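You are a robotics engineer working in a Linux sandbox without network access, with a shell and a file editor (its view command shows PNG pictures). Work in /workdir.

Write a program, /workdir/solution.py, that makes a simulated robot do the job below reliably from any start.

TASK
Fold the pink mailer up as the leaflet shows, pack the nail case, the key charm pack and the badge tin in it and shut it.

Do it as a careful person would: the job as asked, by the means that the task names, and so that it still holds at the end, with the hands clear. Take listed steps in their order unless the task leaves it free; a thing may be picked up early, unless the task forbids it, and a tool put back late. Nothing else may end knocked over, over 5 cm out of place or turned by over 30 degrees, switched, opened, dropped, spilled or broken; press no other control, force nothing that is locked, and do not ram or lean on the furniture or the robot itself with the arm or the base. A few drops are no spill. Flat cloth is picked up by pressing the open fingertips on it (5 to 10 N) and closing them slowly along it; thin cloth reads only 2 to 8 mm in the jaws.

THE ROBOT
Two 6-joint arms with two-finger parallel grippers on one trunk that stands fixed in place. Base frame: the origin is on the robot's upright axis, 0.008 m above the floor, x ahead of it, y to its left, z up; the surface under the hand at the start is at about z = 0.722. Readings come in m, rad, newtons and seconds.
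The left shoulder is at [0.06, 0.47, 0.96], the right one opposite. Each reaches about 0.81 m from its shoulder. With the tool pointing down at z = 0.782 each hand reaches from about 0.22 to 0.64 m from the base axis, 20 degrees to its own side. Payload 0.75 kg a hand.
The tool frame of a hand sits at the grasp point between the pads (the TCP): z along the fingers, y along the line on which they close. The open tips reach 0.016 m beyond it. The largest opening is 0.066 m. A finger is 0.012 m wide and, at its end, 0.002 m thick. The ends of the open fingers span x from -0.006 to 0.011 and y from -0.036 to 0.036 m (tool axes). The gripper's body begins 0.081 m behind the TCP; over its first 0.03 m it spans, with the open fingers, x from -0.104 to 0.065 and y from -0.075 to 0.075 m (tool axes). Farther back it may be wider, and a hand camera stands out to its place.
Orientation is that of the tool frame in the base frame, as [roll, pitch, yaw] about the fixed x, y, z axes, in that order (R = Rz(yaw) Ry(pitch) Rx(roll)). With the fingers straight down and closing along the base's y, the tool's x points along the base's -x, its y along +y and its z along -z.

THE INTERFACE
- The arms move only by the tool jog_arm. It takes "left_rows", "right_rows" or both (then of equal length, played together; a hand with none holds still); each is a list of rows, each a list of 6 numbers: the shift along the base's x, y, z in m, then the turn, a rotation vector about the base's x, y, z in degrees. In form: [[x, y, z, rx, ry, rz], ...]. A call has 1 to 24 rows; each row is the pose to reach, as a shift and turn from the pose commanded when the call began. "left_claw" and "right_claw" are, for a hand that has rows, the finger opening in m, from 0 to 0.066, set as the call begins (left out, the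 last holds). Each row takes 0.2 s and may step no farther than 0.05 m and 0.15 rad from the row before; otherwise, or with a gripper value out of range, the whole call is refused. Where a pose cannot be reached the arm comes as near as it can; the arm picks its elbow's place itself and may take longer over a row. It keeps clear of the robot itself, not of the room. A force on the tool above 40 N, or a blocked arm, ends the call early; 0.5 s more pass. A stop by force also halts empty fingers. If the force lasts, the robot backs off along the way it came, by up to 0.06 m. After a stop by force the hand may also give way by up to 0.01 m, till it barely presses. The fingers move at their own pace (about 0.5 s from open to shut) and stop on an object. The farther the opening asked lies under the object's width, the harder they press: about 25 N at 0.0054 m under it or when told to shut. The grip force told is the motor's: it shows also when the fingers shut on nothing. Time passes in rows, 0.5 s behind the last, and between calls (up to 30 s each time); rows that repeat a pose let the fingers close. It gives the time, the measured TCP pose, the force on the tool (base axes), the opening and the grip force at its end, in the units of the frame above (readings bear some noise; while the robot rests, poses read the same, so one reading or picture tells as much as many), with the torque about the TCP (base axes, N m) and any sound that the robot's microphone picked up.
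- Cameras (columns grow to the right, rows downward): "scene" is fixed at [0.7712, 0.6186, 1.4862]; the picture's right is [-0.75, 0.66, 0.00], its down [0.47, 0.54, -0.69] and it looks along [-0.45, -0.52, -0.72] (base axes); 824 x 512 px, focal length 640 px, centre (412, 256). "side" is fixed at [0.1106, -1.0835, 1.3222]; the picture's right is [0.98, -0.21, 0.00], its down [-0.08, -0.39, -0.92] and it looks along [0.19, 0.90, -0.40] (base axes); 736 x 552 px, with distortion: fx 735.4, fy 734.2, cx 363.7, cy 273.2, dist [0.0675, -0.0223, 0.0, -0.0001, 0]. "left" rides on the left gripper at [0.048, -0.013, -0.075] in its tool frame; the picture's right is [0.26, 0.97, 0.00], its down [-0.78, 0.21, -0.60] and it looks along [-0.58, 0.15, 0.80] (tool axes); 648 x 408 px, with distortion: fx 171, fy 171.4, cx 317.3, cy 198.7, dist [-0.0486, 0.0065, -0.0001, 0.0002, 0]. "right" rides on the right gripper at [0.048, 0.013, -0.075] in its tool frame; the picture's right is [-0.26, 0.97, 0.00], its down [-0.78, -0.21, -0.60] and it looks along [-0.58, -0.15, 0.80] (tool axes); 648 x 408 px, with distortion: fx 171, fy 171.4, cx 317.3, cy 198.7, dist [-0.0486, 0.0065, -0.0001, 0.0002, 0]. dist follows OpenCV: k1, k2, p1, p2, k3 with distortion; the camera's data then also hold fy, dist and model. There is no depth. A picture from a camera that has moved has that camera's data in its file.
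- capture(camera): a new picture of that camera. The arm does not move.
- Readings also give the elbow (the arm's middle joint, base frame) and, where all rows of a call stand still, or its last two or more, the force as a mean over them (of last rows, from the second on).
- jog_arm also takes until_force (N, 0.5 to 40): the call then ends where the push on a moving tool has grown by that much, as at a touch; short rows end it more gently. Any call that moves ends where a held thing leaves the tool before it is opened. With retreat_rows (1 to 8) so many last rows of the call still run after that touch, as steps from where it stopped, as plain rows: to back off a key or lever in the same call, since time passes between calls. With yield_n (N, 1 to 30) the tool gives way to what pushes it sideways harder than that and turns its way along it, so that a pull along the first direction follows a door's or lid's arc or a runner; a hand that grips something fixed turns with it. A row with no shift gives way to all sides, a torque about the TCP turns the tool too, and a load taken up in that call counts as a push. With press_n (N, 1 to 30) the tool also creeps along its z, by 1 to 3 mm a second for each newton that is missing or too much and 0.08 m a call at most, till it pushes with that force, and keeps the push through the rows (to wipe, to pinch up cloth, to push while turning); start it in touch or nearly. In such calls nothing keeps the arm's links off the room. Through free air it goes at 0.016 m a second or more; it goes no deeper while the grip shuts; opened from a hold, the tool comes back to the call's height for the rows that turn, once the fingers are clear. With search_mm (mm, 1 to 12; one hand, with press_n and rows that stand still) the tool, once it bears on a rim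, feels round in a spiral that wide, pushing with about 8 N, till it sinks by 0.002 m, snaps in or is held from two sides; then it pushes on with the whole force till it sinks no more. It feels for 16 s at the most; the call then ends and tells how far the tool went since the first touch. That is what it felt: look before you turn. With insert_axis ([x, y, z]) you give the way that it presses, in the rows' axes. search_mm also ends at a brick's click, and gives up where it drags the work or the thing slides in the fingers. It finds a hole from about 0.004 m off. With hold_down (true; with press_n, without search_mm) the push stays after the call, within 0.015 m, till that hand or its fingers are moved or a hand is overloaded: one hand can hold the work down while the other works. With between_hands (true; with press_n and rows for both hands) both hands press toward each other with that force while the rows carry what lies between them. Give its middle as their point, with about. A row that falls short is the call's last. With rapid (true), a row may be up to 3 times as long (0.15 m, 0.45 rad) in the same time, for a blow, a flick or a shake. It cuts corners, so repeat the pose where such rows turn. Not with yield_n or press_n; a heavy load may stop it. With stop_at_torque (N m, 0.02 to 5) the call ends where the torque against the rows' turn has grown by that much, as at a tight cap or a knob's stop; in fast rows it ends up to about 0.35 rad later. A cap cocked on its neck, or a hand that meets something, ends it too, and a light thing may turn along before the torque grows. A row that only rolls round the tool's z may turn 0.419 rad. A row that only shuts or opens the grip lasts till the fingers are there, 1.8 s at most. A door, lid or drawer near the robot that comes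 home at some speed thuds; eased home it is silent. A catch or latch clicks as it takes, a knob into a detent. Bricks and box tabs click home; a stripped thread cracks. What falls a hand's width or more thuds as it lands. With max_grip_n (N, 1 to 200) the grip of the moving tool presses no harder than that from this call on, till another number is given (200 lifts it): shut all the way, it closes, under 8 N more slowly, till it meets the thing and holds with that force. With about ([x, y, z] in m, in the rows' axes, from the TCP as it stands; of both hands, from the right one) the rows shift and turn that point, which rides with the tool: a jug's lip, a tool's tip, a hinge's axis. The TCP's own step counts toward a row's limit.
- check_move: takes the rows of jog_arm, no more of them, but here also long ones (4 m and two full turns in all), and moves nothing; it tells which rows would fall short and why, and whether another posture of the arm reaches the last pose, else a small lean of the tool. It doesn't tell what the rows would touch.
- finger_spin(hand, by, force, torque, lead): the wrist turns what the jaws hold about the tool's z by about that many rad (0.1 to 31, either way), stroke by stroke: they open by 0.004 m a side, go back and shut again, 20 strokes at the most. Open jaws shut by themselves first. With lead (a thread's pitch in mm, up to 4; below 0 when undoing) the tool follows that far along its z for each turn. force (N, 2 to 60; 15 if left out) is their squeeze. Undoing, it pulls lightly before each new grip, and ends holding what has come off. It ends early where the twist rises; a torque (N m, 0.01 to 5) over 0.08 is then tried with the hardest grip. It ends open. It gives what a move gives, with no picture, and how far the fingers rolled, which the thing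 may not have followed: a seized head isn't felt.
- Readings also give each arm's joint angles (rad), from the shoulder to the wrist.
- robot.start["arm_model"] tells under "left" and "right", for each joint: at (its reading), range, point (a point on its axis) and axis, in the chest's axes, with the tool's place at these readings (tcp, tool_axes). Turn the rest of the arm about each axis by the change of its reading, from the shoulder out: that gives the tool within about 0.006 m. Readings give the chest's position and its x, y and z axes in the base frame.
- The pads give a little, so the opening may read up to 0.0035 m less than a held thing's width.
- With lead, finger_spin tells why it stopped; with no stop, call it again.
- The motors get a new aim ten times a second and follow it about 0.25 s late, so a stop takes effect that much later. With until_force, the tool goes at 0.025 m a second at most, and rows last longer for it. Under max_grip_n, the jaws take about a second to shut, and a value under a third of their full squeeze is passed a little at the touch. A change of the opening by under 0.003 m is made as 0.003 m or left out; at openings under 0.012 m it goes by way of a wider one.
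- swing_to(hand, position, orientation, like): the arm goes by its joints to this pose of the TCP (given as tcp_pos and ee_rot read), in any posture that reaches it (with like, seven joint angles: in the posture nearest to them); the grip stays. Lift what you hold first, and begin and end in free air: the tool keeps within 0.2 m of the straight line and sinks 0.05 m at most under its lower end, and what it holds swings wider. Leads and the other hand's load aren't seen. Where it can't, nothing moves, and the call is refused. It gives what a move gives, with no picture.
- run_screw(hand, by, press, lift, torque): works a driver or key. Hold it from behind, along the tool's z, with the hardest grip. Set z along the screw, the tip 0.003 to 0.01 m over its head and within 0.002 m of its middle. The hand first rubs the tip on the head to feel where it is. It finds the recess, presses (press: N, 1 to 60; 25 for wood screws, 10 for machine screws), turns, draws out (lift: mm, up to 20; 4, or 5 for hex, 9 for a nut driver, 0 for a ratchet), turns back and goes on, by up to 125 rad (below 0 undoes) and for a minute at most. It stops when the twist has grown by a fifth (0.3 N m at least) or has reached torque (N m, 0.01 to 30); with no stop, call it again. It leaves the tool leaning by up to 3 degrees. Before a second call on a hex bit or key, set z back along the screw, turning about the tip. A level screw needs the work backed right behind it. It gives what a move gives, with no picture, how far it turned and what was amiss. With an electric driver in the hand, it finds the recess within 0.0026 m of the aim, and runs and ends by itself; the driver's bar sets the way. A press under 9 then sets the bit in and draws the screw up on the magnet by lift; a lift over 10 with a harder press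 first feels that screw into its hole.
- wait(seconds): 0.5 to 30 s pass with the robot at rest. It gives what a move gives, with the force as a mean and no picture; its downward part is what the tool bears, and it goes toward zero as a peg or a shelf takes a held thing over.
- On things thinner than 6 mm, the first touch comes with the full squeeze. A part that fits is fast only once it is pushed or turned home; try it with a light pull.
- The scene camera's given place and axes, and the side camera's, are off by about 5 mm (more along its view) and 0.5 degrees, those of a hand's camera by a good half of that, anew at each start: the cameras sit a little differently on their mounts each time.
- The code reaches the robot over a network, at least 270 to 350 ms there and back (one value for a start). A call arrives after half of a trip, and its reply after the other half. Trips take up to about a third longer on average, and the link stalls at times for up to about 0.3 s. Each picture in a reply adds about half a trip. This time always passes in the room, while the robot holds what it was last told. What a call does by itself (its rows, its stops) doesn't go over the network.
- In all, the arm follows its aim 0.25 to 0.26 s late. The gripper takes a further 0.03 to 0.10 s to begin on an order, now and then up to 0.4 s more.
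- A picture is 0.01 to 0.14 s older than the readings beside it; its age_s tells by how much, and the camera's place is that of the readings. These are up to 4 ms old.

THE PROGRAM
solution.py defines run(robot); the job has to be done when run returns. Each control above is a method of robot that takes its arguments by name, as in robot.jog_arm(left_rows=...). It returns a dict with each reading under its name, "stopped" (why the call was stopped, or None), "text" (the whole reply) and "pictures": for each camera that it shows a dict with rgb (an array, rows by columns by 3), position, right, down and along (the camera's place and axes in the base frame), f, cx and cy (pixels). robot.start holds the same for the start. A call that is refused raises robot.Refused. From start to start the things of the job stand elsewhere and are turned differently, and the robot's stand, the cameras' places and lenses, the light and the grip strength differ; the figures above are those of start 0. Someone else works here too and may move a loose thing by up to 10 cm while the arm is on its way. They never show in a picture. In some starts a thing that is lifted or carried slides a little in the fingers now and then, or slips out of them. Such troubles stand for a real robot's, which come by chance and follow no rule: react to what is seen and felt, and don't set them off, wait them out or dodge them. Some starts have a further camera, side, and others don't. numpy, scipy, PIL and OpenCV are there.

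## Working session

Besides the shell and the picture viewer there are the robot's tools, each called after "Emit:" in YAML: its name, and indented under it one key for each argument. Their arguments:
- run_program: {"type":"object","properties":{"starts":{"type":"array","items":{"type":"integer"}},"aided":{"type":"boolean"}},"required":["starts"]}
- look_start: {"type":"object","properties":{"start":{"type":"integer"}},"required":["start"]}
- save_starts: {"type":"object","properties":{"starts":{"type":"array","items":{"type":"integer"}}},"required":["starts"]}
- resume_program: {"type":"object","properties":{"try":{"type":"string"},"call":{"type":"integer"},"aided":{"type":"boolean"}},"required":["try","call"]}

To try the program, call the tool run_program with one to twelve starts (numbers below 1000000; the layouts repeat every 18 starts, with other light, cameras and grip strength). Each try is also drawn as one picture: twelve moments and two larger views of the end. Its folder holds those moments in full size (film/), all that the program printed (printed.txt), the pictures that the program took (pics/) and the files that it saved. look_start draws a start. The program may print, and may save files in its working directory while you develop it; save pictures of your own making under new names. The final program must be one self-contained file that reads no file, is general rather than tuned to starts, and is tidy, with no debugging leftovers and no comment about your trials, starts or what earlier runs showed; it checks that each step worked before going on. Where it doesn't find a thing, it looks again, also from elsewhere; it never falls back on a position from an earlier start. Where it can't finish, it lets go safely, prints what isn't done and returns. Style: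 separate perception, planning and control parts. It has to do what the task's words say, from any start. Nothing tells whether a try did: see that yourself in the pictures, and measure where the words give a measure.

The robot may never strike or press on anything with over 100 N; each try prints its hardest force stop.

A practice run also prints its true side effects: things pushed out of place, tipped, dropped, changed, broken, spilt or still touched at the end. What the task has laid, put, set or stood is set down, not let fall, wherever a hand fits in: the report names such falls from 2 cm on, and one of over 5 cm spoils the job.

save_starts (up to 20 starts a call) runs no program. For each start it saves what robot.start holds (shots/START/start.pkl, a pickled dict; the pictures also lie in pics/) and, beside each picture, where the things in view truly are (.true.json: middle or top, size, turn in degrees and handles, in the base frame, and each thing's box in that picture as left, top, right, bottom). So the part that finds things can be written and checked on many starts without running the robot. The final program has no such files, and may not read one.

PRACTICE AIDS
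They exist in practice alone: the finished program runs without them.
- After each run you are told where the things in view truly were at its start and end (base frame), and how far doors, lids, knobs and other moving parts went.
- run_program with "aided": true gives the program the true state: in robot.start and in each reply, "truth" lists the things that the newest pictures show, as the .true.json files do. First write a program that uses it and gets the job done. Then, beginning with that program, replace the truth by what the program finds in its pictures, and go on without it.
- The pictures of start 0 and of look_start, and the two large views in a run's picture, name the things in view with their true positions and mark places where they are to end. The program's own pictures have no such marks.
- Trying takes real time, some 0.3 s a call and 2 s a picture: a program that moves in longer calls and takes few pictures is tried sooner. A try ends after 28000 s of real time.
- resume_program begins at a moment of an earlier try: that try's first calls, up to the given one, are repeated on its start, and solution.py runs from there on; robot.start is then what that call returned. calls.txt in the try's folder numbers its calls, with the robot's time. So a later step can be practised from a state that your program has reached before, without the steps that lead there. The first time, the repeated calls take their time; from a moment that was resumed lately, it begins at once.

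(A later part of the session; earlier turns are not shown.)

Emit:
run_program:
  starts: [100,101,102,103,104,105,106,107,112,113,114,116]

```text
start 100: the program ran to its end; ended at 1407 s after 698 calls; force stops 1, the hardest at 40 N; side effects: none; picture: runs/048_start100/film.png
truly, at the start (base frame, m): pink mailer middle [0.393, -0.059, 0.732], turned -24.0 degrees; nail case middle [0.477, -0.506, 0.739], turned 122.0 degrees; pink mailer inside top [0.394, -0.055, 0.734], turned -24.0 degrees; key charm pack middle [0.422, -0.281, 0.74], turned 130.0 degrees; badge tin middle [0.318, 0.264, 0.74], turned 129.0 degrees; pink mailer left back ear middle [0.318, 0.072, 0.732], turned to 0.0 degrees (shut 90.0, open 0.0); pink mailer left lid wing middle [0.364, 0.151, 0.732], turned to 0.0 degrees (shut 90.0, open 0.0); pink mailer back wall middle [0.429, 0.024, 0.732], turned to -0.0 degrees (shut 90.0, open 0.0); pink mailer left outer wall middle [0.274, -0.006, 0.732], turned to -0.0 degrees (shut 90.0, open 0.0); pink mailer left wall top middle [0.242, 0.008, 0.732], turned to -0.0 degrees (shut 90.0, open 0.0); pink mailer lid middle [0.465, 0.106, 0.732], turned to -0.0 degrees (shut 90.0, open 0.0); pink mailer left inner wall middle [0.211, 0.022, 0.732], turned to -0.0 degrees (shut 90.0, open 0.0); pink mailer left front ear middle [0.246, -0.091, 0.732], turned to -0.0 degrees (shut 90.0, open 0.0); pink mailer tuck flap middle [0.499, 0.184, 0.732], turned to -0.0 degrees (shut 90.0, open 0.0); pink mailer front wall middle [0.356, -0.141, 0.732], turned to 0.0 degrees (shut 90.0, open 0.0); pink mailer right back ear middle [0.54, -0.026, 0.732], turned to 0.0 degrees (shut 90.0, open 0.0)
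truly, at the end (base frame, m): pink mailer middle [0.388, 0.013, 0.732], turned -97.0 degrees; nail case middle [0.381, -0.051, 0.742], turned 173.0 degrees; pink mailer inside top [0.392, 0.013, 0.734], turned -97.0 degrees; key charm pack middle [0.393, 0.072, 0.743], turned -94.0 degrees; badge tin middle [0.387, 0.011, 0.743], turned 124.0 degrees; pink mailer right lid wing middle [0.374, -0.074, 0.809], turned to 88.2 degrees (shut 90.0, open 0.0); pink mailer left lid wing middle [0.395, 0.101, 0.809], turned to 88.2 degrees (shut 90.0, open 0.0); pink mailer right wall top middle [0.377, -0.081, 0.796], turned to 82.3 degrees (shut 90.0, open 0.0); pink mailer left wall top middle [0.399, 0.108, 0.796], turned to 82.4 degrees (shut 90.0, open 0.0); pink mailer tuck flap middle [0.325, 0.021, 0.852], turned to 51.4 degrees (shut 90.0, open 0.0); pink mailer right outer wall middle [0.376, -0.085, 0.764], turned to 89.6 degrees (shut 90.0, open 0.0); pink mailer left outer wall middle [0.399, 0.111, 0.764], turned to 89.6 degrees (shut 90.0, open 0.0); pink mailer right inner wall middle [0.377, -0.078, 0.765], turned to 97.0 degrees (shut 90.0, open 0.0); pink mailer right front ear middle [0.345, -0.078, 0.762], turned to 89.5 degrees (shut 90.0, open 0.0); pink mailer left front ear middle [0.367, 0.111, 0.762], turned to 89.5 degrees (shut 90.0, open 0.0); pink mailer left inner wall middle [0.398, 0.104, 0.765], turned to 96.9 degrees (shut 90.0, open 0.0)
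truly, parts that move: pink mailer left back ear turns from 90 (shut) to 0 (open) degrees: 0 at the start, -33 to 164 on the way, 89.5 at the end; pink mailer left lid wing turns from 90 (shut) to 0 (open) degrees: 0 at the start, 0 to 162.5 on the way, 88.2 at the end; pink mailer back wall turns from 90 (shut) to 0 (open) degrees: -0 at the start, -0 to 91.2 on the way, 91.2 at the end; pink mailer left outer wall turns from 90 (shut) to 0 (open) degrees: -0 at the start, -0 to 90.4 on the way, 89.6 at the end; pink mailer left wall top turns from 90 (shut) to 0 (open) degrees: -0 at the start, -3.3 to 99.3 on the way, 82.4 at the end; pink mailer lid turns from 90 (shut) to 0 (open) degrees: -0 at the start, -0.9 to 86.8 on the way, 54.1 at the end; pink mailer left inner wall turns from 90 (shut) to 0 (open) degrees: -0 at the start, -0 to 107.9 on the way, 96.9 at the end; pink mailer left front ear turns from 90 (shut) to 0 (open) degrees: -0 at the start, -11.9 to 171.6 on the way, 89.5 at the end
Could not shut the lid: stopped in row 2 (left hand): the force on the tool passed its limit at 40 N (the readings are from after the stop); the commanded pose is now the measured one.
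Could not shut the lid: the wall is not in the left hand's fingers.
Could not shut the lid: the lid does not stay shut.
Could not shut the lid: the lid does not stay shut.
Not done: shut the lid.

start 101: the program ran to its end; ended at 1288 s after 611 calls; force stops 3, the hardest at 40 N; side effects: none; picture: runs/048_start101/film.png
truly, at the start (base frame, m): pink mailer middle [0.329, -0.038, 0.738], turned -92.0 degrees; nail case middle [0.423, -0.422, 0.745], turned -85.0 degrees; pink mailer inside top [0.333, -0.038, 0.739], turned -92.0 degrees; key charm pack middle [0.515, -0.44, 0.745], turned -65.0 degrees; badge tin middle [0.293, 0.294, 0.745], turned 176.0 degrees; pink mailer left outer wall middle [0.334, 0.092, 0.738], turned to -0.0 degrees (shut 90.0, open 0.0); pink mailer left back ear middle [0.423, 0.08, 0.738], turned to 0.0 degrees (shut 90.0, open 0.0); pink mailer left wall top middle [0.335, 0.127, 0.738], turned to 0.0 degrees (shut 90.0, open 0.0); pink mailer back wall middle [0.42, -0.041, 0.738], turned to -0.0 degrees (shut 90.0, open 0.0); pink mailer left front ear middle [0.245, 0.087, 0.738], turned to -0.0 degrees (shut 90.0, open 0.0); pink mailer left inner wall middle [0.336, 0.161, 0.738], turned to 0.0 degrees (shut 90.0, open 0.0); pink mailer front wall middle [0.239, -0.034, 0.738], turned to 0.0 degrees (shut 90.0, open 0.0); pink mailer left lid wing middle [0.513, 0.066, 0.738], turned to 0.0 degrees (shut 90.0, open 0.0); pink mailer lid middle [0.509, -0.044, 0.738], turned to -0.0 degrees (shut 90.0, open 0.0); pink mailer right outer wall middle [0.325, -0.167, 0.738], turned to -0.0 degrees (shut 90.0, open 0.0); pink mailer right back ear middle [0.414, -0.162, 0.738], turned to 0.0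 degrees (shut 90.0, open 0.0)
truly, at the end (base frame, m): pink mailer middle [0.385, 0.066, 0.738], turned -88.0 degrees; nail case middle [0.391, 0.01, 0.748], turned 2.0 degrees; pink mailer inside top [0.389, 0.066, 0.739], turned -88.0 degrees; key charm pack middle [0.384, 0.12, 0.748], turned -87.0 degrees; badge tin middle [0.389, 0.065, 0.749], turned -167.0 degrees; pink mailer left wall top middle [0.382, 0.161, 0.801], turned to 82.4 degrees (shut 90.0, open 0.0); pink mailer left lid wing middle [0.383, 0.153, 0.775], turned to 89.1 degrees (shut 90.0, open 0.0); pink mailer left outer wall middle [0.382, 0.164, 0.77], turned to 89.6 degrees (shut 90.0, open 0.0); pink mailer left front ear middle [0.349, 0.16, 0.769], turned to 89.5 degrees (shut 90.0, open 0.0); pink mailer left inner wall middle [0.382, 0.157, 0.771], turned to 96.9 degrees (shut 90.0, open 0.0); pink mailer left back ear middle [0.414, 0.162, 0.768], turned to 89.5 degrees (shut 90.0, open 0.0); pink mailer right wall top middle [0.388, -0.029, 0.801], turned to 88.9 degrees (shut 90.0, open 0.0); pink mailer lid middle [0.385, 0.066, 0.799], turned to 91.1 degrees (shut 90.0, open 0.0); pink mailer right outer wall middle [0.388, -0.033, 0.77], turned to 89.6 degrees (shut 90.0, open 0.0); pink mailer right front ear middle [0.355, -0.03, 0.769], turned to 89.5 degrees (shut 90.0, open 0.0); pink mailer right lid wing middle [0.388, -0.022, 0.775], turned to 89.1 degrees (shut 90.0, open 0.0)
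truly, parts that move: pink mailer left outer wall turns from 90 (shut) to 0 (open) degrees: -0 at the start, -0 to 90.4 on the way, 89.6 at the end; pink mailer left back ear turns from 90 (shut) to 0 (open) degrees: 0 at the start, -34.1 to 166.1 on the way, 89.5 at the end; pink mailer left wall top turns from 90 (shut) to 0 (open) degrees: 0 at the start, -3.4 to 99.3 on the way, 82.4 at the end; pink mailer back wall turns from 90 (shut) to 0 (open) degrees: -0 at the start, -0 to 91.2 on the way, 91.2 at the end; pink mailer left front ear turns from 90 (shut) to 0 (open) degrees: -0 at the start, -12.6 to 170.7 on the way, 89.5 at the end; pink mailer left inner wall turns from 90 (shut) to 0 (open) degrees: 0 at the start, 0 to 110.7 on the way, 96.9 at the end; pink mailer front wall turns from 90 (shut) to 0 (open) degrees: 0 at the start, 0 to 143.2 on the way, 89.2 at the end; pink mailer left lid wing turns from 90 (shut) to 0 (open) degrees: 0 at the start, 0 to 165.4 on the way, 89.1 at the end
Could not raise the front wall: stopped in row 12 (left hand): the force on the tool passed its limit at 40 N (the readings are from after the stop); the commanded pose is now the measured one.
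Could not raise the front wall: stopped in row 13 (left hand): the force on the tool passed its limit at 40 N (the readings are from after the stop); the commanded pose is now the measured one.
Could not raise the front wall: stopped in row 13 (left hand): the force on the tool passed its limit at 40 N (the readings are from after the stop); the commanded pose is now the measured one.
The mailer is folded, packed and shut.

start 102: the program ran to its end; ended at 1187 s after 569 calls; force stops 0; side effects: none; picture: runs/048_start102/film.png
truly, at the start (base frame, m): pink mailer middle [0.333, 0.034, 0.73], turned -72.0 degrees; nail case middle [0.549, -0.139, 0.737], turned 53.0 degrees; pink mailer inside top [0.337, 0.035, 0.731], turned -72.0 degrees; key charm pack middle [0.295, -0.417, 0.737], turned -121.0 degrees; badge tin middle [0.397, 0.34, 0.737], turned 124.0 degrees; pink mailer right inner wall middle [0.394, -0.155, 0.73], turned to 0.0 degrees (shut 90.0, open 0.0); pink mailer right wall top middle [0.383, -0.123, 0.73], turned to 0.0 degrees (shut 90.0, open 0.0); pink mailer right outer wall middle [0.373, -0.09, 0.73], turned to -0.0 degrees (shut 90.0, open 0.0); pink mailer right front ear middle [0.285, -0.109, 0.73], turned to -0.0 degrees (shut 90.0, open 0.0); pink mailer right back ear middle [0.455, -0.054, 0.73], turned to 0.0 degrees (shut 90.0, open 0.0); pink mailer left outer wall middle [0.293, 0.158, 0.73], turned to -0.0 degrees (shut 90.0, open 0.0); pink mailer left wall top middle [0.282, 0.191, 0.73], turned to 0.0 degrees (shut 90.0, open 0.0); pink mailer left back ear middle [0.38, 0.177, 0.73], turned to 0.0 degrees (shut 90.0, open 0.0); pink mailer left inner wall middle [0.271, 0.223, 0.73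], turned to 0.0 degrees (shut 90.0, open 0.0); pink mailer front wall middle [0.247, 0.006, 0.73], turned to 0.0 degrees (shut 90.0, open 0.0); pink mailer left front ear middle [0.211, 0.122, 0.73], turned to -0.0 degrees (shut 90.0, open 0.0)
truly, at the end (base frame, m): pink mailer middle [0.379, 0.064, 0.73], turned -89.0 degrees; nail case middle [0.381, 0.009, 0.74], turned 1.0 degrees; pink mailer inside top [0.383, 0.064, 0.731], turned -89.0 degrees; key charm pack middle [0.381, 0.119, 0.74], turned 92.0 degrees; badge tin middle [0.381, 0.061, 0.74], turned 94.0 degrees; pink mailer left wall top middle [0.377, 0.159, 0.793], turned to 81.4 degrees (shut 90.0, open 0.0); pink mailer left lid wing middle [0.377, 0.151, 0.767], turned to 89.1 degrees (shut 90.0, open 0.0); pink mailer left outer wall middle [0.376, 0.162, 0.762], turned to 89.6 degrees (shut 90.0, open 0.0); pink mailer left front ear middle [0.343, 0.158, 0.76], turned to 89.5 degrees (shut 90.0, open 0.0); pink mailer left inner wall middle [0.377, 0.155, 0.763], turned to 97.8 degrees (shut 90.0, open 0.0); pink mailer left back ear middle [0.409, 0.159, 0.76], turned to 89.5 degrees (shut 90.0, open 0.0); pink mailer right wall top middle [0.381, -0.032, 0.793], turned to 81.1 degrees (shut 90.0, open 0.0); pink mailer lid middle [0.379, 0.064, 0.791], turned to 91.1 degrees (shut 90.0, open 0.0); pink mailer right outer wall middle [0.381, -0.035, 0.762], turned to 89.6 degrees (shut 90.0, open 0.0); pink mailer right lid wing middle [0.381, -0.024, 0.767], turned to 89.1 degrees (shut 90.0, open 0.0); pink mailer right front ear middle [0.348, -0.032, 0.76], turned to 89.5 degrees (shut 90.0, open 0.0)
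truly, parts that move: pink mailer right inner wall turns from 90 (shut) to 0 (open) degrees: 0 at the start, 0 to 110.9 on the way, 98.2 at the end; pink mailer right wall top turns from 90 (shut) to 0 (open) degrees: 0 at the start, -3.4 to 99 on the way, 81.1 at the end; pink mailer right outer wall turns from 90 (shut) to 0 (open) degrees: -0 at the start, -4.5 to 90.4 on the way, 89.6 at the end; pink mailer right front ear turns from 90 (shut) to 0 (open) degrees: -0 at the start, -11 to 170.6 on the way, 89.5 at the end; pink mailer right back ear turns from 90 (shut) to 0 (open) degrees: 0 at the start, -29.8 to 166.9 on the way, 89.5 at the end; pink mailer left outer wall turns from 90 (shut) to 0 (open) degrees: -0 at the start, -0 to 90.4 on the way, 89.6 at the end; pink mailer left wall top turns from 90 (shut) to 0 (open) degrees: 0 at the start, -3.5 to 99.4 on the way, 81.4 at the end; pink mailer left back ear turns from 90 (shut) to 0 (open) degrees: 0 at the start, -33.6 to 166.4 on the way, 89.5 at the end
The mailer is folded, packed and shut.

start 103: the program ran to its end; ended at 1199 s after 561 calls; force stops 0; side effects: none; picture: runs/048_start103/film.png
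truly, at the start (base frame, m): pink mailer middle [0.331, -0.068, 0.739], turned -117.0 degrees; nail case middle [0.297, -0.449, 0.746], turned 121.0 degrees; pink mailer inside top [0.334, -0.07, 0.741], turned -117.0 degrees; key charm pack middle [0.424, -0.359, 0.747], turned 98.0 degrees; badge tin middle [0.342, 0.228, 0.747], turned 27.0 degrees; pink mailer left outer wall middle [0.39, 0.048, 0.739], turned to -0.0 degrees (shut 90.0, open 0.0); pink mailer left front ear middle [0.307, 0.081, 0.739], turned to -0.0 degrees (shut 90.0, open 0.0); pink mailer left wall top middle [0.406, 0.079, 0.739], turned to 0.0 degrees (shut 90.0, open 0.0); pink mailer left inner wall middle [0.422, 0.109, 0.739], turned to 0.0 degrees (shut 90.0, open 0.0); pink mailer left back ear middle [0.466, -0.001, 0.739], turned to 0.0 degrees (shut 90.0, open 0.0); pink mailer front wall middle [0.251, -0.027, 0.739], turned to 0.0 degrees (shut 90.0, open 0.0); pink mailer right lid wing middle [0.441, -0.248, 0.739], turned to 0.0 degrees (shut 90.0, open 0.0); pink mailer back wall middle [0.412, -0.109, 0.739], turned to -0.0 degrees (shut 90.0, open 0.0); pink mailer right back ear middle [0.355, -0.216, 0.739], turned to 0.0 degrees (shut 90.0, open 0.0); pink mailer left lid wing middle [0.542, -0.052, 0.739], turned to 0.0 degrees (shut 90.0, open 0.0); pink mailer tuck flap middle [0.566, -0.189, 0.739], turned to -0.0 degrees (shut 90.0, open 0.0)
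truly, at the end (base frame, m): pink mailer middle [0.388, 0.058, 0.739], turned -89.0 degrees; nail case middle [0.388, 0.001, 0.749], turned 180.0 degrees; pink mailer inside top [0.392, 0.058, 0.741], turned -89.0 degrees; key charm pack middle [0.387, 0.112, 0.75], turned -89.0 degrees; badge tin middle [0.39, 0.055, 0.75], turned 0.0 degrees; pink mailer left wall top middle [0.386, 0.153, 0.802], turned to 87.9 degrees (shut 90.0, open 0.0); pink mailer left lid wing middle [0.387, 0.145, 0.776], turned to 89.1 degrees (shut 90.0, open 0.0); pink mailer left outer wall middle [0.386, 0.156, 0.771], turned to 89.6 degrees (shut 90.0, open 0.0); pink mailer left front ear middle [0.353, 0.152, 0.77], turned to 89.5 degrees (shut 90.0, open 0.0); pink mailer left inner wall middle [0.387, 0.149, 0.771], turned to 91.4 degrees (shut 90.0, open 0.0); pink mailer left back ear middle [0.419, 0.153, 0.769], turned to 89.5 degrees (shut 90.0, open 0.0); pink mailer right wall top middle [0.389, -0.038, 0.803], turned to 81.6 degrees (shut 90.0, open 0.0); pink mailer lid middle [0.388, 0.058, 0.8], turned to 91.1 degrees (shut 90.0, open 0.0); pink mailer right outer wall middle [0.389, -0.041, 0.771], turned to 89.6 degrees (shut 90.0, open 0.0); pink mailer right front ear middle [0.356, -0.038, 0.77], turned to 89.5 degrees (shut 90.0, open 0.0); pink mailer right lid wing middle [0.389, -0.03, 0.776], turned to 89.1 degrees (shut 90.0, open 0.0)
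truly, parts that move: pink mailer left outer wall turns from 90 (shut) to 0 (open) degrees: -0 at the start, -0 to 90.4 on the way, 89.6 at the end; pink mailer left front ear turns from 90 (shut) to 0 (open) degrees: -0 at the start, -11.2 to 171.3 on the way, 89.5 at the end; pink mailer left wall top turns from 90 (shut) to 0 (open) degrees: 0 at the start, -3.8 to 99.4 on the way, 87.9 at the end; pink mailer left inner wall turns from 90 (shut) to 0 (open) degrees: 0 at the start, 0 to 109.6 on the way, 91.4 at the end; pink mailer left back ear turns from 90 (shut) to 0 (open) degrees: 0 at the start, -33.5 to 166.4 on the way, 89.5 at the end; pink mailer front wall turns from 90 (shut) to 0 (open) degrees: 0 at the start, 0 to 142.5 on the way, 89.2 at the end; pink mailer right lid wing turns from 90 (shut) to 0 (open) degrees: 0 at the start, 0 to 172 on the way, 89.1 at the end; pink mailer back wall turns from 90 (shut) to 0 (open) degrees: -0 at the start, -0 to 91.2 on the way, 91.2 at the end
The mailer is folded, packed and shut.

start 104: the program ran to its end; ended at 1241 s after 602 calls; force stops 0; side effects: none; picture: runs/048_start104/film.png
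truly, at the start (base frame, m): pink mailer middle [0.346, -0.045, 0.722], turned -13.0 degrees; nail case middle [0.399, -0.251, 0.729], turned -29.0 degrees; pink mailer inside top [0.347, -0.041, 0.723], turned -13.0 degrees; key charm pack middle [0.304, -0.315, 0.729], turned -142.0 degrees; badge tin middle [0.372, 0.321, 0.729], turned -134.0 degrees; pink mailer back wall middle [0.366, 0.043, 0.722], turned to -0.0 degrees (shut 90.0, open 0.0); pink mailer right front ear middle [0.444, -0.159, 0.722], turned to -0.0 degrees (shut 90.0, open 0.0); pink mailer lid middle [0.386, 0.13, 0.722], turned to -0.0 degrees (shut 90.0, open 0.0); pink mailer front wall middle [0.325, -0.133, 0.722], turned to 0.0 degrees (shut 90.0, open 0.0); pink mailer left back ear middle [0.247, 0.069, 0.722], turned to 0.0 degrees (shut 90.0, open 0.0); pink mailer left lid wing middle [0.278, 0.155, 0.722], turned to 0.0 degrees (shut 90.0, open 0.0); pink mailer right back ear middle [0.484, 0.015, 0.722], turned to 0.0 degrees (shut 90.0, open 0.0); pink mailer right outer wall middle [0.472, -0.074, 0.722], turned to -0.0 degrees (shut 90.0, open 0.0); pink mailer right lid wing middle [0.494, 0.106, 0.722], turned to 0.0 degrees (shut 90.0, open 0.0); pink mailer left outer wall middle [0.219, -0.016, 0.722], turned to -0.0 degrees (shut 90.0, open 0.0); pink mailer right wall top middle [0.506, -0.082, 0.722], turned to 0.0 degrees (shut 90.0, open 0.0)
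truly, at the end (base frame, m): pink mailer middle [0.391, 0.06, 0.722], turned -89.0 degrees; nail case middle [0.393, 0.004, 0.732], turned 1.0 degrees; pink mailer inside top [0.395, 0.06, 0.723], turned -89.0 degrees; key charm pack middle [0.392, 0.118, 0.732], turned -88.0 degrees; badge tin middle [0.391, 0.06, 0.732], turned 179.0 degrees; pink mailer left wall top middle [0.388, 0.155, 0.785], turned to 82.3 degrees (shut 90.0, open 0.0); pink mailer left lid wing middle [0.389, 0.147, 0.759], turned to 89.1 degrees (shut 90.0, open 0.0); pink mailer left outer wall middle [0.388, 0.158, 0.754], turned to 89.6 degrees (shut 90.0, open 0.0); pink mailer left front ear middle [0.355, 0.154, 0.752], turned to 89.5 degrees (shut 90.0, open 0.0); pink mailer left inner wall middle [0.389, 0.151, 0.755], turned to 97.0 degrees (shut 90.0, open 0.0); pink mailer left back ear middle [0.421, 0.155, 0.751], turned to 89.5 degrees (shut 90.0, open 0.0); pink mailer right wall top middle [0.393, -0.035, 0.785], turned to 82.4 degrees (shut 90.0, open 0.0); pink mailer lid middle [0.391, 0.06, 0.782], turned to 91.1 degrees (shut 90.0, open 0.0); pink mailer right outer wall middle [0.393, -0.039, 0.754], turned to 89.6 degrees (shut 90.0, open 0.0); pink mailer right front ear middle [0.36, -0.036, 0.752], turned to 89.5 degrees (shut 90.0, open 0.0); pink mailer right lid wing middle [0.393, -0.028, 0.759], turned to 89.1 degrees (shut 90.0, open 0.0)
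truly, parts that move: pink mailer back wall turns from 90 (shut) to 0 (open) degrees: -0 at the start, -0 to 91.2 on the way, 91.2 at the end; pink mailer right front ear turns from 90 (shut) to 0 (open) degrees: -0 at the start, -12.2 to 170.2 on the way, 89.5 at the end; pink mailer lid turns from 90 (shut) to 0 (open) degrees: -0 at the start, -0.7 to 91.1 on the way, 91.1 at the end; pink mailer front wall turns from 90 (shut) to 0 (open) degrees: 0 at the start, 0 to 142.9 on the way, 89.2 at the end; pink mailer left back ear turns from 90 (shut) to 0 (open) degrees: 0 at the start, -32.6 to 167 on the way, 89.5 at the end; pink mailer left lid wing turns from 90 (shut) to 0 (open) degrees: 0 at the start, 0 to 163 on the way, 89.1 at the end; pink mailer right back ear turns from 90 (shut) to 0 (open) degrees: 0 at the start, -27.8 to 164.5 on the way, 89.5 at the end; pink mailer right outer wall turns from 90 (shut) to 0 (open) degrees: -0 at the start, -4.4 to 90.4 on the way, 89.6 at the end
The mailer is folded, packed and shut.

start 105: the program ran to its end; ended at 1163 s after 544 calls; force stops 0; side effects: none; picture: runs/048_start105/film.png
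truly, at the start (base frame, m): pink mailer middle [0.375, -0.093, 0.725], turned -125.0 degrees; nail case middle [0.401, -0.353, 0.732], turned 131.0 degrees; pink mailer inside top [0.378, -0.096, 0.726], turned -125.0 degrees; key charm pack middle [0.426, -0.466, 0.732], turned 29.0 degrees; badge tin middle [0.381, 0.19, 0.732], turned 117.0 degrees; pink mailer right lid wing middle [0.459, -0.287, 0.725], turned to 0.0 degrees (shut 90.0, open 0.0); pink mailer left front ear middle [0.372, 0.057, 0.725], turned to -0.0 degrees (shut 90.0, open 0.0); pink mailer right back ear middle [0.378, -0.244, 0.725], turned to 0.0 degrees (shut 90.0, open 0.0); pink mailer left outer wall middle [0.45, 0.013, 0.725], turned to -0.0 degrees (shut 90.0, open 0.0); pink mailer front wall middle [0.301, -0.041, 0.725], turned to 0.0 degrees (shut 90.0, open 0.0); pink mailer left wall top middle [0.47, 0.041, 0.725], turned to 0.0 degrees (shut 90.0, open 0.0); pink mailer left inner wall middle [0.49, 0.069, 0.725], turned to 0.0 degrees (shut 90.0, open 0.0); pink mailer lid middle [0.522, -0.197, 0.725], turned to -0.0 degrees (shut 90.0, open 0.0); pink mailer tuck flap middle [0.591, -0.246, 0.725], turned to -0.0 degrees (shut 90.0, open 0.0); pink mailer right inner wall middle [0.26, -0.256, 0.725], turned to 0.0 degrees (shut 90.0, open 0.0); pink mailer right wall top middle [0.28, -0.228, 0.725], turned to 0.0 degrees (shut 90.0, open 0.0)
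truly, at the end (base frame, m): pink mailer middle [0.393, 0.06, 0.725], turned -89.0 degrees; nail case middle [0.391, 0.004, 0.735], turned 178.0 degrees; pink mailer inside top [0.397, 0.06, 0.726], turned -89.0 degrees; key charm pack middle [0.392, 0.115, 0.735], turned 91.0 degrees; badge tin middle [0.394, 0.056, 0.735], turned 102.0 degrees; pink mailer left wall top middle [0.392, 0.155, 0.788], turned to 82.1 degrees (shut 90.0, open 0.0); pink mailer left lid wing middle [0.393, 0.147, 0.762], turned to 89.1 degrees (shut 90.0, open 0.0); pink mailer left outer wall middle [0.392, 0.158, 0.757], turned to 89.6 degrees (shut 90.0, open 0.0); pink mailer left front ear middle [0.359, 0.155, 0.755], turned to 89.5 degrees (shut 90.0, open 0.0); pink mailer left inner wall middle [0.392, 0.151, 0.758], turned to 97.2 degrees (shut 90.0, open 0.0); pink mailer left back ear middle [0.424, 0.155, 0.755], turned to 89.5 degrees (shut 90.0, open 0.0); pink mailer right wall top middle [0.394, -0.035, 0.789], turned to 79.7 degrees (shut 90.0, open 0.0); pink mailer lid middle [0.393, 0.06, 0.786], turned to 91.1 degrees (shut 90.0, open 0.0); pink mailer right outer wall middle [0.394, -0.039, 0.757], turned to 89.6 degrees (shut 90.0, open 0.0); pink mailer right lid wing middle [0.395, -0.027, 0.762], turned to 89.1 degrees (shut 90.0, open 0.0); pink mailer right front ear middle [0.361, -0.036, 0.755], turned to 89.5 degrees (shut 90.0, open 0.0)
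truly, parts that move: pink mailer right lid wing turns from 90 (shut) to 0 (open) degrees: 0 at the start, 0 to 156.4 on the way, 89.1 at the end; pink mailer left front ear turns from 90 (shut) to 0 (open) degrees: -0 at the start, -11.8 to 171.5 on the way, 89.5 at the end; pink mailer right back ear turns from 90 (shut) to 0 (open) degrees: 0 at the start, -27.8 to 165.8 on the way, 89.5 at the end; pink mailer left outer wall turns from 90 (shut) to 0 (open) degrees: -0 at the start, -0 to 90.4 on the way, 89.6 at the end; pink mailer front wall turns from 90 (shut) to 0 (open) degrees: 0 at the start, 0 to 142.8 on the way, 89.2 at the end; pink mailer left wall top turns from 90 (shut) to 0 (open) degrees: 0 at the start, -3 to 99.4 on the way, 82.1 at the end; pink mailer left inner wall turns from 90 (shut) to 0 (open) degrees: 0 at the start, 0 to 108.8 on the way, 97.2 at the end; pink mailer lid turns from 90 (shut) to 0 (open) degrees: -0 at the start, -2.6 to 91.1 on the way, 91.1 at the end
The mailer is folded, packed and shut.

start 106: the program ran to its end; ended at 1088 s after 527 calls; force stops 0; side effects: none; picture: runs/048_start106/film.png
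truly, at the start (base frame, m): pink mailer middle [0.391, -0.03, 0.723], turned -27.0 degrees; nail case middle [0.416, -0.273, 0.73], turned -177.0 degrees; pink mailer inside top [0.393, -0.026, 0.724], turned -27.0 degrees; key charm pack middle [0.337, -0.367, 0.73], turned 0.0 degrees; badge tin middle [0.333, 0.456, 0.73], turned 32.0 degrees; pink mailer front wall middle [0.351, -0.11, 0.723], turned to 0.0 degrees (shut 90.0, open 0.0); pink mailer right front ear middle [0.459, -0.164, 0.723], turned to -0.0 degrees (shut 90.0, open 0.0); pink mailer left back ear middle [0.323, 0.105, 0.723], turned to 0.0 degrees (shut 90.0, open 0.0); pink mailer left lid wing middle [0.374, 0.181, 0.723], turned to 0.0 degrees (shut 90.0, open 0.0); pink mailer left outer wall middle [0.275, 0.029, 0.723], turned to -0.0 degrees (shut 90.0, open 0.0); pink mailer right outer wall middle [0.507, -0.088, 0.723], turned to -0.0 degrees (shut 90.0, open 0.0); pink mailer left wall top middle [0.244, 0.045, 0.723], turned to 0.0 degrees (shut 90.0, open 0.0); pink mailer back wall middle [0.432, 0.051, 0.723], turned to -0.0 degrees (shut 90.0, open 0.0); pink mailer left inner wall middle [0.214, 0.06, 0.723], turned to 0.0 degrees (shut 90.0, open 0.0); pink mailer left front ear middle [0.243, -0.055, 0.723], turned to -0.0 degrees (shut 90.0, open 0.0); pink mailer lid middle [0.472, 0.131, 0.723], turned to -0.0 degrees (shut 90.0, open 0.0)
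truly, at the end (base frame, m): pink mailer middle [0.393, 0.002, 0.723], turned -87.0 degrees; nail case middle [0.459, -0.33, 0.73], turned 138.0 degrees; pink mailer inside top [0.397, 0.002, 0.724], turned -87.0 degrees; key charm pack middle [0.337, -0.367, 0.73], turned 0.0 degrees; badge tin middle [0.333, 0.456, 0.73], turned 32.0 degrees; pink mailer right lid wing middle [0.462, -0.105, 0.844], turned to 0.0 degrees (shut 90.0, open 0.0); pink mailer tuck flap middle [0.458, 0.006, 0.928], turned to 0.0 degrees (shut 90.0, open 0.0); pink mailer left lid wing middle [0.45, 0.116, 0.844], turned to 0.1 degrees (shut 90.0, open 0.0); pink mailer right wall top middle [0.399, -0.093, 0.786], turned to 81.4 degrees (shut 90.0, open 0.0); pink mailer left inner wall middle [0.383, 0.189, 0.754], turned to 17.0 degrees (shut 90.0, open 0.0); pink mailer lid middle [0.456, 0.005, 0.843], turned to -0.1 degrees (shut 90.0, open 0.0); pink mailer right outer wall middle [0.399, -0.096, 0.755], turned to 89.6 degrees (shut 90.0, open 0.0); pink mailer right front ear middle [0.366, -0.095, 0.753], turned to 89.5 degrees (shut 90.0, open 0.0); pink mailer right inner wall middle [0.398, -0.089, 0.756], turned to 97.9 degrees (shut 90.0, open 0.0); pink mailer right back ear middle [0.432, -0.091, 0.754], turned to 89.5 degrees (shut 90.0, open 0.0); pink mailer left wall top middle [0.385, 0.166, 0.729], turned to 27.7 degrees (shut 90.0, open 0.0)
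truly, parts that move: pink mailer front wall turns from 90 (shut) to 0 (open) degrees: 0 at the start, 0 to 142.4 on the way, 90.2 at the end; pink mailer right front ear turns from 90 (shut) to 0 (open) degrees: -0 at the start, -11.3 to 171 on the way, 89.5 at the end; pink mailer left back ear turns from 90 (shut) to 0 (open) degrees: 0 at the start, -34.3 to 117.9 on the way, 60.5 at the end; pink mailer left lid wing turns from 90 (shut) to 0 (open) degrees: 0 at the start, 0 to 0.1 on the way, 0.1 at the end; pink mailer left outer wall turns from 90 (shut) to 0 (open) degrees: -0 at the start, -0.1 to 20.9 on the way, 4.2 at the end; pink mailer right outer wall turns from 90 (shut) to 0 (open) degrees: -0 at the start, -5.6 to 90.4 on the way, 89.6 at the end; pink mailer left wall top turns from 90 (shut) to 0 (open) degrees: 0 at the start, -0.3 to 61.6 on the way, 27.7 at the end; pink mailer back wall turns from 90 (shut) to 0 (open) degrees: -0 at the start, -0 to 92.5 on the way, 88.4 at the end
Could not roll the left side over and lock it: the side flap does not stay curled.
Could not roll the left side over and lock it: the side wall's tabs did not take.
Could not roll the left side over and lock it: the side wall's tabs did not take.
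Could not roll the left side over and lock it: the side wall's tabs did not take.
Not done: roll the left side over and lock it; pack the nail case; pack the key charm pack; pack the badge tin; bend the lid's left flaps; bend the lid's right flaps; shut the lid.

start 107: the program ran to its end; ended at 1301 s after 619 calls; force stops 0; side effects: none; picture: runs/048_start107/film.png
truly, at the start (base frame, m): pink mailer middle [0.44, 0.213, 0.728], turned -9.0 degrees; nail case middle [0.418, -0.116, 0.735], turned -161.0 degrees; pink mailer inside top [0.44, 0.217, 0.729], turned -9.0 degrees; key charm pack middle [0.448, -0.317, 0.735], turned 21.0 degrees; badge tin middle [0.26, 0.428, 0.735], turned -37.0 degrees; pink mailer left outer wall middle [0.311, 0.233, 0.728], turned to -0.0 degrees (shut 90.0, open 0.0); pink mailer left back ear middle [0.334, 0.32, 0.728], turned to 0.0 degrees (shut 90.0, open 0.0); pink mailer left wall top middle [0.277, 0.239, 0.728], turned to 0.0 degrees (shut 90.0, open 0.0); pink mailer back wall middle [0.454, 0.302, 0.728], turned to -0.0 degrees (shut 90.0, open 0.0); pink mailer left front ear middle [0.306, 0.144, 0.728], turned to -0.0 degrees (shut 90.0, open 0.0); pink mailer left inner wall middle [0.243, 0.244, 0.728], turned to 0.0 degrees (shut 90.0, open 0.0); pink mailer front wall middle [0.425, 0.124, 0.728], turned to 0.0 degrees (shut 90.0, open 0.0); pink mailer left lid wing middle [0.359, 0.408, 0.728], turned to 0.0 degrees (shut 90.0, open 0.0); pink mailer lid middle [0.468, 0.39, 0.728], turned to -0.0 degrees (shut 90.0, open 0.0); pink mailer right outer wall middle [0.568, 0.192, 0.728], turned to -0.0 degrees (shut 90.0, open 0.0); pink mailer right back ear middle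 [0.573, 0.281, 0.728], turned to 0.0 degrees (shut 90.0, open 0.0)
truly, at the end (base frame, m): pink mailer middle [0.386, 0.064, 0.728], turned -89.0 degrees; nail case middle [0.386, 0.007, 0.738], turned 179.0 degrees; pink mailer inside top [0.39, 0.064, 0.729], turned -89.0 degrees; key charm pack middle [0.382, 0.121, 0.738], turned 91.0 degrees; badge tin middle [0.384, 0.063, 0.738], turned -127.0 degrees; pink mailer left wall top middle [0.385, 0.159, 0.791], turned to 88.5 degrees (shut 90.0, open 0.0); pink mailer left lid wing middle [0.386, 0.151, 0.765], turned to 89.1 degrees (shut 90.0, open 0.0); pink mailer left outer wall middle [0.385, 0.162, 0.759], turned to 89.6 degrees (shut 90.0, open 0.0); pink mailer left inner wall middle [0.385, 0.155, 0.76], turned to 90.8 degrees (shut 90.0, open 0.0); pink mailer left back ear middle [0.417, 0.159, 0.757], turned to 89.5 degrees (shut 90.0, open 0.0); pink mailer right wall top middle [0.387, -0.031, 0.791], turned to 91.1 degrees (shut 90.0, open 0.0); pink mailer lid middle [0.386, 0.064, 0.788], turned to 91.1 degrees (shut 90.0, open 0.0); pink mailer right outer wall middle [0.387, -0.035, 0.759], turned to 89.6 degrees (shut 90.0, open 0.0); pink mailer right lid wing middle [0.387, -0.024, 0.765], turned to 89.1 degrees (shut 90.0, open 0.0); pink mailer right inner wall middle [0.387, -0.028, 0.759], turned to 88.3 degrees (shut 90.0, open 0.0); pink mailer right back ear middle [0.419, -0.031, 0.757], turned to 89.5 degrees (shut 90.0, open 0.0)
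truly, parts that move: pink mailer left outer wall turns from 90 (shut) to 0 (open) degrees: -0 at the start, -0.1 to 90.4 on the way, 89.6 at the end; pink mailer left back ear turns from 90 (shut) to 0 (open) degrees: 0 at the start, -32.6 to 164.1 on the way, 89.5 at the end; pink mailer left wall top turns from 90 (shut) to 0 (open) degrees: 0 at the start, -3.1 to 99.5 on the way, 88.5 at the end; pink mailer back wall turns from 90 (shut) to 0 (open) degrees: -0 at the start, -0 to 108 on the way, 91.2 at the end; pink mailer left front ear turns from 90 (shut) to 0 (open) degrees: -0 at the start, -12.4 to 169.8 on the way, 89.5 at the end; pink mailer left inner wall turns from 90 (shut) to 0 (open) degrees: 0 at the start, 0 to 108.5 on the way, 90.8 at the end; pink mailer front wall turns from 90 (shut) to 0 (open) degrees: 0 at the start, 0 to 143.1 on the way, 89.2 at the end; pink mailer left lid wing turns from 90 (shut) to 0 (open) degrees: 0 at the start, 0 to 160.2 on the way, 89.1 at the end
The mailer is folded, packed and shut.

start 112: the program ran to its end; ended at 1220 s after 571 calls; force stops 1, the hardest at 40 N; side effects: none; picture: runs/048_start112/film.png
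truly, at the start (base frame, m): pink mailer middle [0.324, -0.076, 0.723], turned -106.0 degrees; nail case middle [0.558, -0.39, 0.73], turned 48.0 degrees; pink mailer inside top [0.328, -0.077, 0.724], turned -106.0 degrees; key charm pack middle [0.463, -0.508, 0.73], turned 174.0 degrees; badge tin middle [0.437, 0.218, 0.73], turned 78.0 degrees; pink mailer left outer wall middle [0.359, 0.049, 0.723], turned to -0.0 degrees (shut 90.0, open 0.0); pink mailer left wall top middle [0.368, 0.083, 0.723], turned to 0.0 degrees (shut 90.0, open 0.0); pink mailer left back ear middle [0.442, 0.016, 0.723], turned to 0.0 degrees (shut 90.0, open 0.0); pink mailer left front ear middle [0.271, 0.065, 0.723], turned to -0.0 degrees (shut 90.0, open 0.0); pink mailer left inner wall middle [0.378, 0.116, 0.723], turned to 0.0 degrees (shut 90.0, open 0.0); pink mailer back wall middle [0.411, -0.101, 0.723], turned to -0.0 degrees (shut 90.0, open 0.0); pink mailer front wall middle [0.237, -0.052, 0.723], turned to 0.0 degrees (shut 90.0, open 0.0); pink mailer right inner wall middle [0.27, -0.268, 0.723], turned to 0.0 degrees (shut 90.0, open 0.0); pink mailer right wall top middle [0.279, -0.235, 0.723], turned to 0.0 degrees (shut 90.0, open 0.0); pink mailer right back ear middle [0.377, -0.217, 0.723], turned to 0.0 degrees (shut 90.0, open 0.0); pink mailer left lid wing middle [0.527, -0.019, 0.723], turned to 0.0 degrees (shut 90.0, open 0.0)
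truly, at the end (base frame, m): pink mailer middle [0.387, 0.061, 0.723], turned -89.0 degrees; nail case middle [0.386, 0.005, 0.733], turned -1.0 degrees; pink mailer inside top [0.391, 0.061, 0.724], turned -89.0 degrees; key charm pack middle [0.388, 0.116, 0.733], turned 89.0 degrees; badge tin middle [0.387, 0.058, 0.733], turned 64.0 degrees; pink mailer left wall top middle [0.385, 0.156, 0.786], turned to 81.8 degrees (shut 90.0, open 0.0); pink mailer left lid wing middle [0.386, 0.148, 0.76], turned to 89.1 degrees (shut 90.0, open 0.0); pink mailer left outer wall middle [0.385, 0.159, 0.754], turned to 89.6 degrees (shut 90.0, open 0.0); pink mailer left front ear middle [0.352, 0.156, 0.753], turned to 89.5 degrees (shut 90.0, open 0.0); pink mailer left inner wall middle [0.385, 0.152, 0.756], turned to 97.5 degrees (shut 90.0, open 0.0); pink mailer left back ear middle [0.417, 0.156, 0.752], turned to 89.5 degrees (shut 90.0, open 0.0); pink mailer right wall top middle [0.388, -0.034, 0.786], turned to 80.6 degrees (shut 90.0, open 0.0); pink mailer lid middle [0.387, 0.061, 0.783], turned to 91.1 degrees (shut 90.0, open 0.0); pink mailer right outer wall middle [0.388, -0.038, 0.754], turned to 89.6 degrees (shut 90.0, open 0.0); pink mailer right front ear middle [0.355, -0.035, 0.753], turned to 89.5 degrees (shut 90.0, open 0.0); pink mailer right lid wing middle [0.389, -0.026, 0.76], turned to 89.1 degrees (shut 90.0, open 0.0)
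truly, parts that move: pink mailer left outer wall turns from 90 (shut) to 0 (open) degrees: -0 at the start, -0.1 to 90.4 on the way, 89.6 at the end; pink mailer left wall top turns from 90 (shut) to 0 (open) degrees: 0 at the start, -3.6 to 99.2 on the way, 81.8 at the end; pink mailer left back ear turns from 90 (shut) to 0 (open) degrees: 0 at the start, -34 to 166.4 on the way, 89.5 at the end; pink mailer left front ear turns from 90 (shut) to 0 (open) degrees: -0 at the start, -13.9 to 172 on the way, 89.5 at the end; pink mailer left inner wall turns from 90 (shut) to 0 (open) degrees: 0 at the start, 0 to 110.6 on the way, 97.5 at the end; pink mailer back wall turns from 90 (shut) to 0 (open) degrees: -0 at the start, -0 to 91.2 on the way, 91.2 at the end; pink mailer front wall turns from 90 (shut) to 0 (open) degrees: 0 at the start, 0 to 143.9 on the way, 89.2 at the end; pink mailer right inner wall turns from 90 (shut) to 0 (open) degrees: 0 at the start, 0 to 115.2 on the way, 98.6 at the end
Could not raise the front wall: stopped in row 12 (left hand): the force on the tool passed its limit at 40 N (the readings are from after the stop); the commanded pose is now the measured one.
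The mailer is folded, packed and shut.

start 113: the program ran to its end; ended at 1363 s after 648 calls; force stops 0; side effects: none; picture: runs/048_start113/film.png
truly, at the start (base frame, m): pink mailer middle [0.304, -0.131, 0.729], turned -89.0 degrees; nail case middle [0.506, -0.362, 0.736], turned -59.0 degrees; pink mailer inside top [0.308, -0.13, 0.731], turned -89.0 degrees; key charm pack middle [0.491, -0.496, 0.737], turned -3.0 degrees; badge tin middle [0.348, 0.3, 0.737], turned 143.0 degrees; pink mailer right inner wall middle [0.309, -0.33, 0.729], turned to 0.0 degrees (shut 90.0, open 0.0); pink mailer left outer wall middle [0.301, -0.001, 0.729], turned to -0.0 degrees (shut 90.0, open 0.0); pink mailer left wall top middle [0.3, 0.034, 0.729], turned to 0.0 degrees (shut 90.0, open 0.0); pink mailer right wall top middle [0.308, -0.295, 0.729], turned to 0.0 degrees (shut 90.0, open 0.0); pink mailer left inner wall middle [0.299, 0.069, 0.729], turned to 0.0 degrees (shut 90.0, open 0.0); pink mailer left front ear middle [0.212, -0.012, 0.729], turned to -0.0 degrees (shut 90.0, open 0.0); pink mailer left back ear middle [0.39, -0.007, 0.729], turned to 0.0 degrees (shut 90.0, open 0.0); pink mailer right back ear middle [0.396, -0.249, 0.729], turned to 0.0 degrees (shut 90.0, open 0.0); pink mailer right outer wall middle [0.307, -0.26, 0.729], turned to -0.0 degrees (shut 90.0, open 0.0); pink mailer front wall middle [0.214, -0.133, 0.729], turned to 0.0 degrees (shut 90.0, open 0.0); pink mailer back wall middle [0.395, -0.128, 0.729], turned to -0.0 degrees (shut 90.0, open 0.0)
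truly, at the end (base frame, m): pink mailer middle [0.382, -0.025, 0.729], turned -97.0 degrees; nail case middle [0.379, -0.084, 0.739], turned -6.0 degrees; pink mailer inside top [0.386, -0.025, 0.731], turned -97.0 degrees; key charm pack middle [0.386, 0.039, 0.74], turned -96.0 degrees; badge tin middle [0.385, -0.023, 0.74], turned 107.0 degrees; pink mailer left lid wing middle [0.39, 0.063, 0.812], turned to 88.1 degrees (shut 90.0, open 0.0); pink mailer right lid wing middle [0.37, -0.111, 0.812], turned to 89.4 degrees (shut 90.0, open 0.0); pink mailer left wall top middle [0.392, 0.07, 0.793], turned to 82.9 degrees (shut 90.0, open 0.0); pink mailer right wall top middle [0.371, -0.119, 0.793], turned to 79.9 degrees (shut 90.0, open 0.0); pink mailer tuck flap middle [0.326, -0.019, 0.855], turned to 63.5 degrees (shut 90.0, open 0.0); pink mailer left outer wall middle [0.393, 0.073, 0.761], turned to 89.6 degrees (shut 90.0, open 0.0); pink mailer left inner wall middle [0.392, 0.066, 0.762], turned to 96.4 degrees (shut 90.0, open 0.0); pink mailer left front ear middle [0.36, 0.073, 0.759], turned to 89.5 degrees (shut 90.0, open 0.0); pink mailer right outer wall middle [0.37, -0.123, 0.761], turned to 89.7 degrees (shut 90.0, open 0.0); pink mailer right front ear middle [0.339, -0.116, 0.759], turned to 89.5 degrees (shut 90.0, open 0.0); pink mailer right inner wall middle [0.371, -0.116, 0.763], turned to 99.4 degrees (shut 90.0, open 0.0)
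truly, parts that move: pink mailer right inner wall turns from 90 (shut) to 0 (open) degrees: 0 at the start, 0 to 116.6 on the way, 99.4 at the end; pink mailer left outer wall turns from 90 (shut) to 0 (open) degrees: -0 at the start, -0.1 to 90.4 on the way, 89.6 at the end; pink mailer left wall top turns from 90 (shut) to 0 (open) degrees: 0 at the start, -3.2 to 99.4 on the way, 82.9 at the end; pink mailer right wall top turns from 90 (shut) to 0 (open) degrees: 0 at the start, -3.5 to 91.8 on the way, 79.9 at the end; pink mailer left inner wall turns from 90 (shut) to 0 (open) degrees: 0 at the start, 0 to 109.1 on the way, 96.4 at the end; pink mailer left front ear turns from 90 (shut) to 0 (open) degrees: -0 at the start, -12.3 to 169.5 on the way, 89.5 at the end; pink mailer left back ear turns from 90 (shut) to 0 (open) degrees: 0 at the start, -33.3 to 166 on the way, 89.5 at the end; pink mailer right back ear turns from 90 (shut) to 0 (open) degrees: 0 at the start, -27.8 to 166.1 on the way, 89.5 at the end
Could not shut the lid: the lid does not go right down.
Could not shut the lid: the wall is not in the left hand's fingers.
Could not shut the lid: the wall is not in the left hand's fingers.
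Could not shut the lid: the lid does not go right down.
Not done: shut the lid.

start 114: the program ran to its end; ended at 1223 s after 573 calls; force stops 0; side effects: none; picture: runs/048_start114/film.png
truly, at the start (base frame, m): pink mailer middle [0.386, -0.04, 0.731], turned -80.0 degrees; nail case middle [0.322, -0.423, 0.738], turned -12.0 degrees; pink mailer inside top [0.39, -0.039, 0.733], turned -80.0 degrees; key charm pack middle [0.634, -0.251, 0.739], turned 133.0 degrees; badge tin middle [0.421, 0.395, 0.739], turned -134.0 degrees; pink mailer left outer wall middle [0.363, 0.088, 0.731], turned to -0.0 degrees (shut 90.0, open 0.0); pink mailer left wall top middle [0.357, 0.122, 0.731], turned to 0.0 degrees (shut 90.0, open 0.0); pink mailer left front ear middle [0.277, 0.063, 0.731], turned to -0.0 degrees (shut 90.0, open 0.0); pink mailer left inner wall middle [0.351, 0.156, 0.731], turned to 0.0 degrees (shut 90.0, open 0.0); pink mailer left back ear middle [0.452, 0.095, 0.731], turned to 0.0 degrees (shut 90.0, open 0.0); pink mailer front wall middle [0.297, -0.056, 0.731], turned to 0.0 degrees (shut 90.0, open 0.0); pink mailer back wall middle [0.475, -0.024, 0.731], turned to -0.0 degrees (shut 90.0, open 0.0); pink mailer right front ear middle [0.32, -0.175, 0.731], turned to -0.0 degrees (shut 90.0, open 0.0); pink mailer right inner wall middle [0.422, -0.236, 0.731], turned to 0.0 degrees (shut 90.0, open 0.0); pink mailer right wall top middle [0.415, -0.202, 0.731], turned to 0.0 degrees (shut 90.0, open 0.0); pink mailer right outer wall middle [0.409, -0.168, 0.731], turned to -0.0 degrees (shut 90.0, open 0.0)
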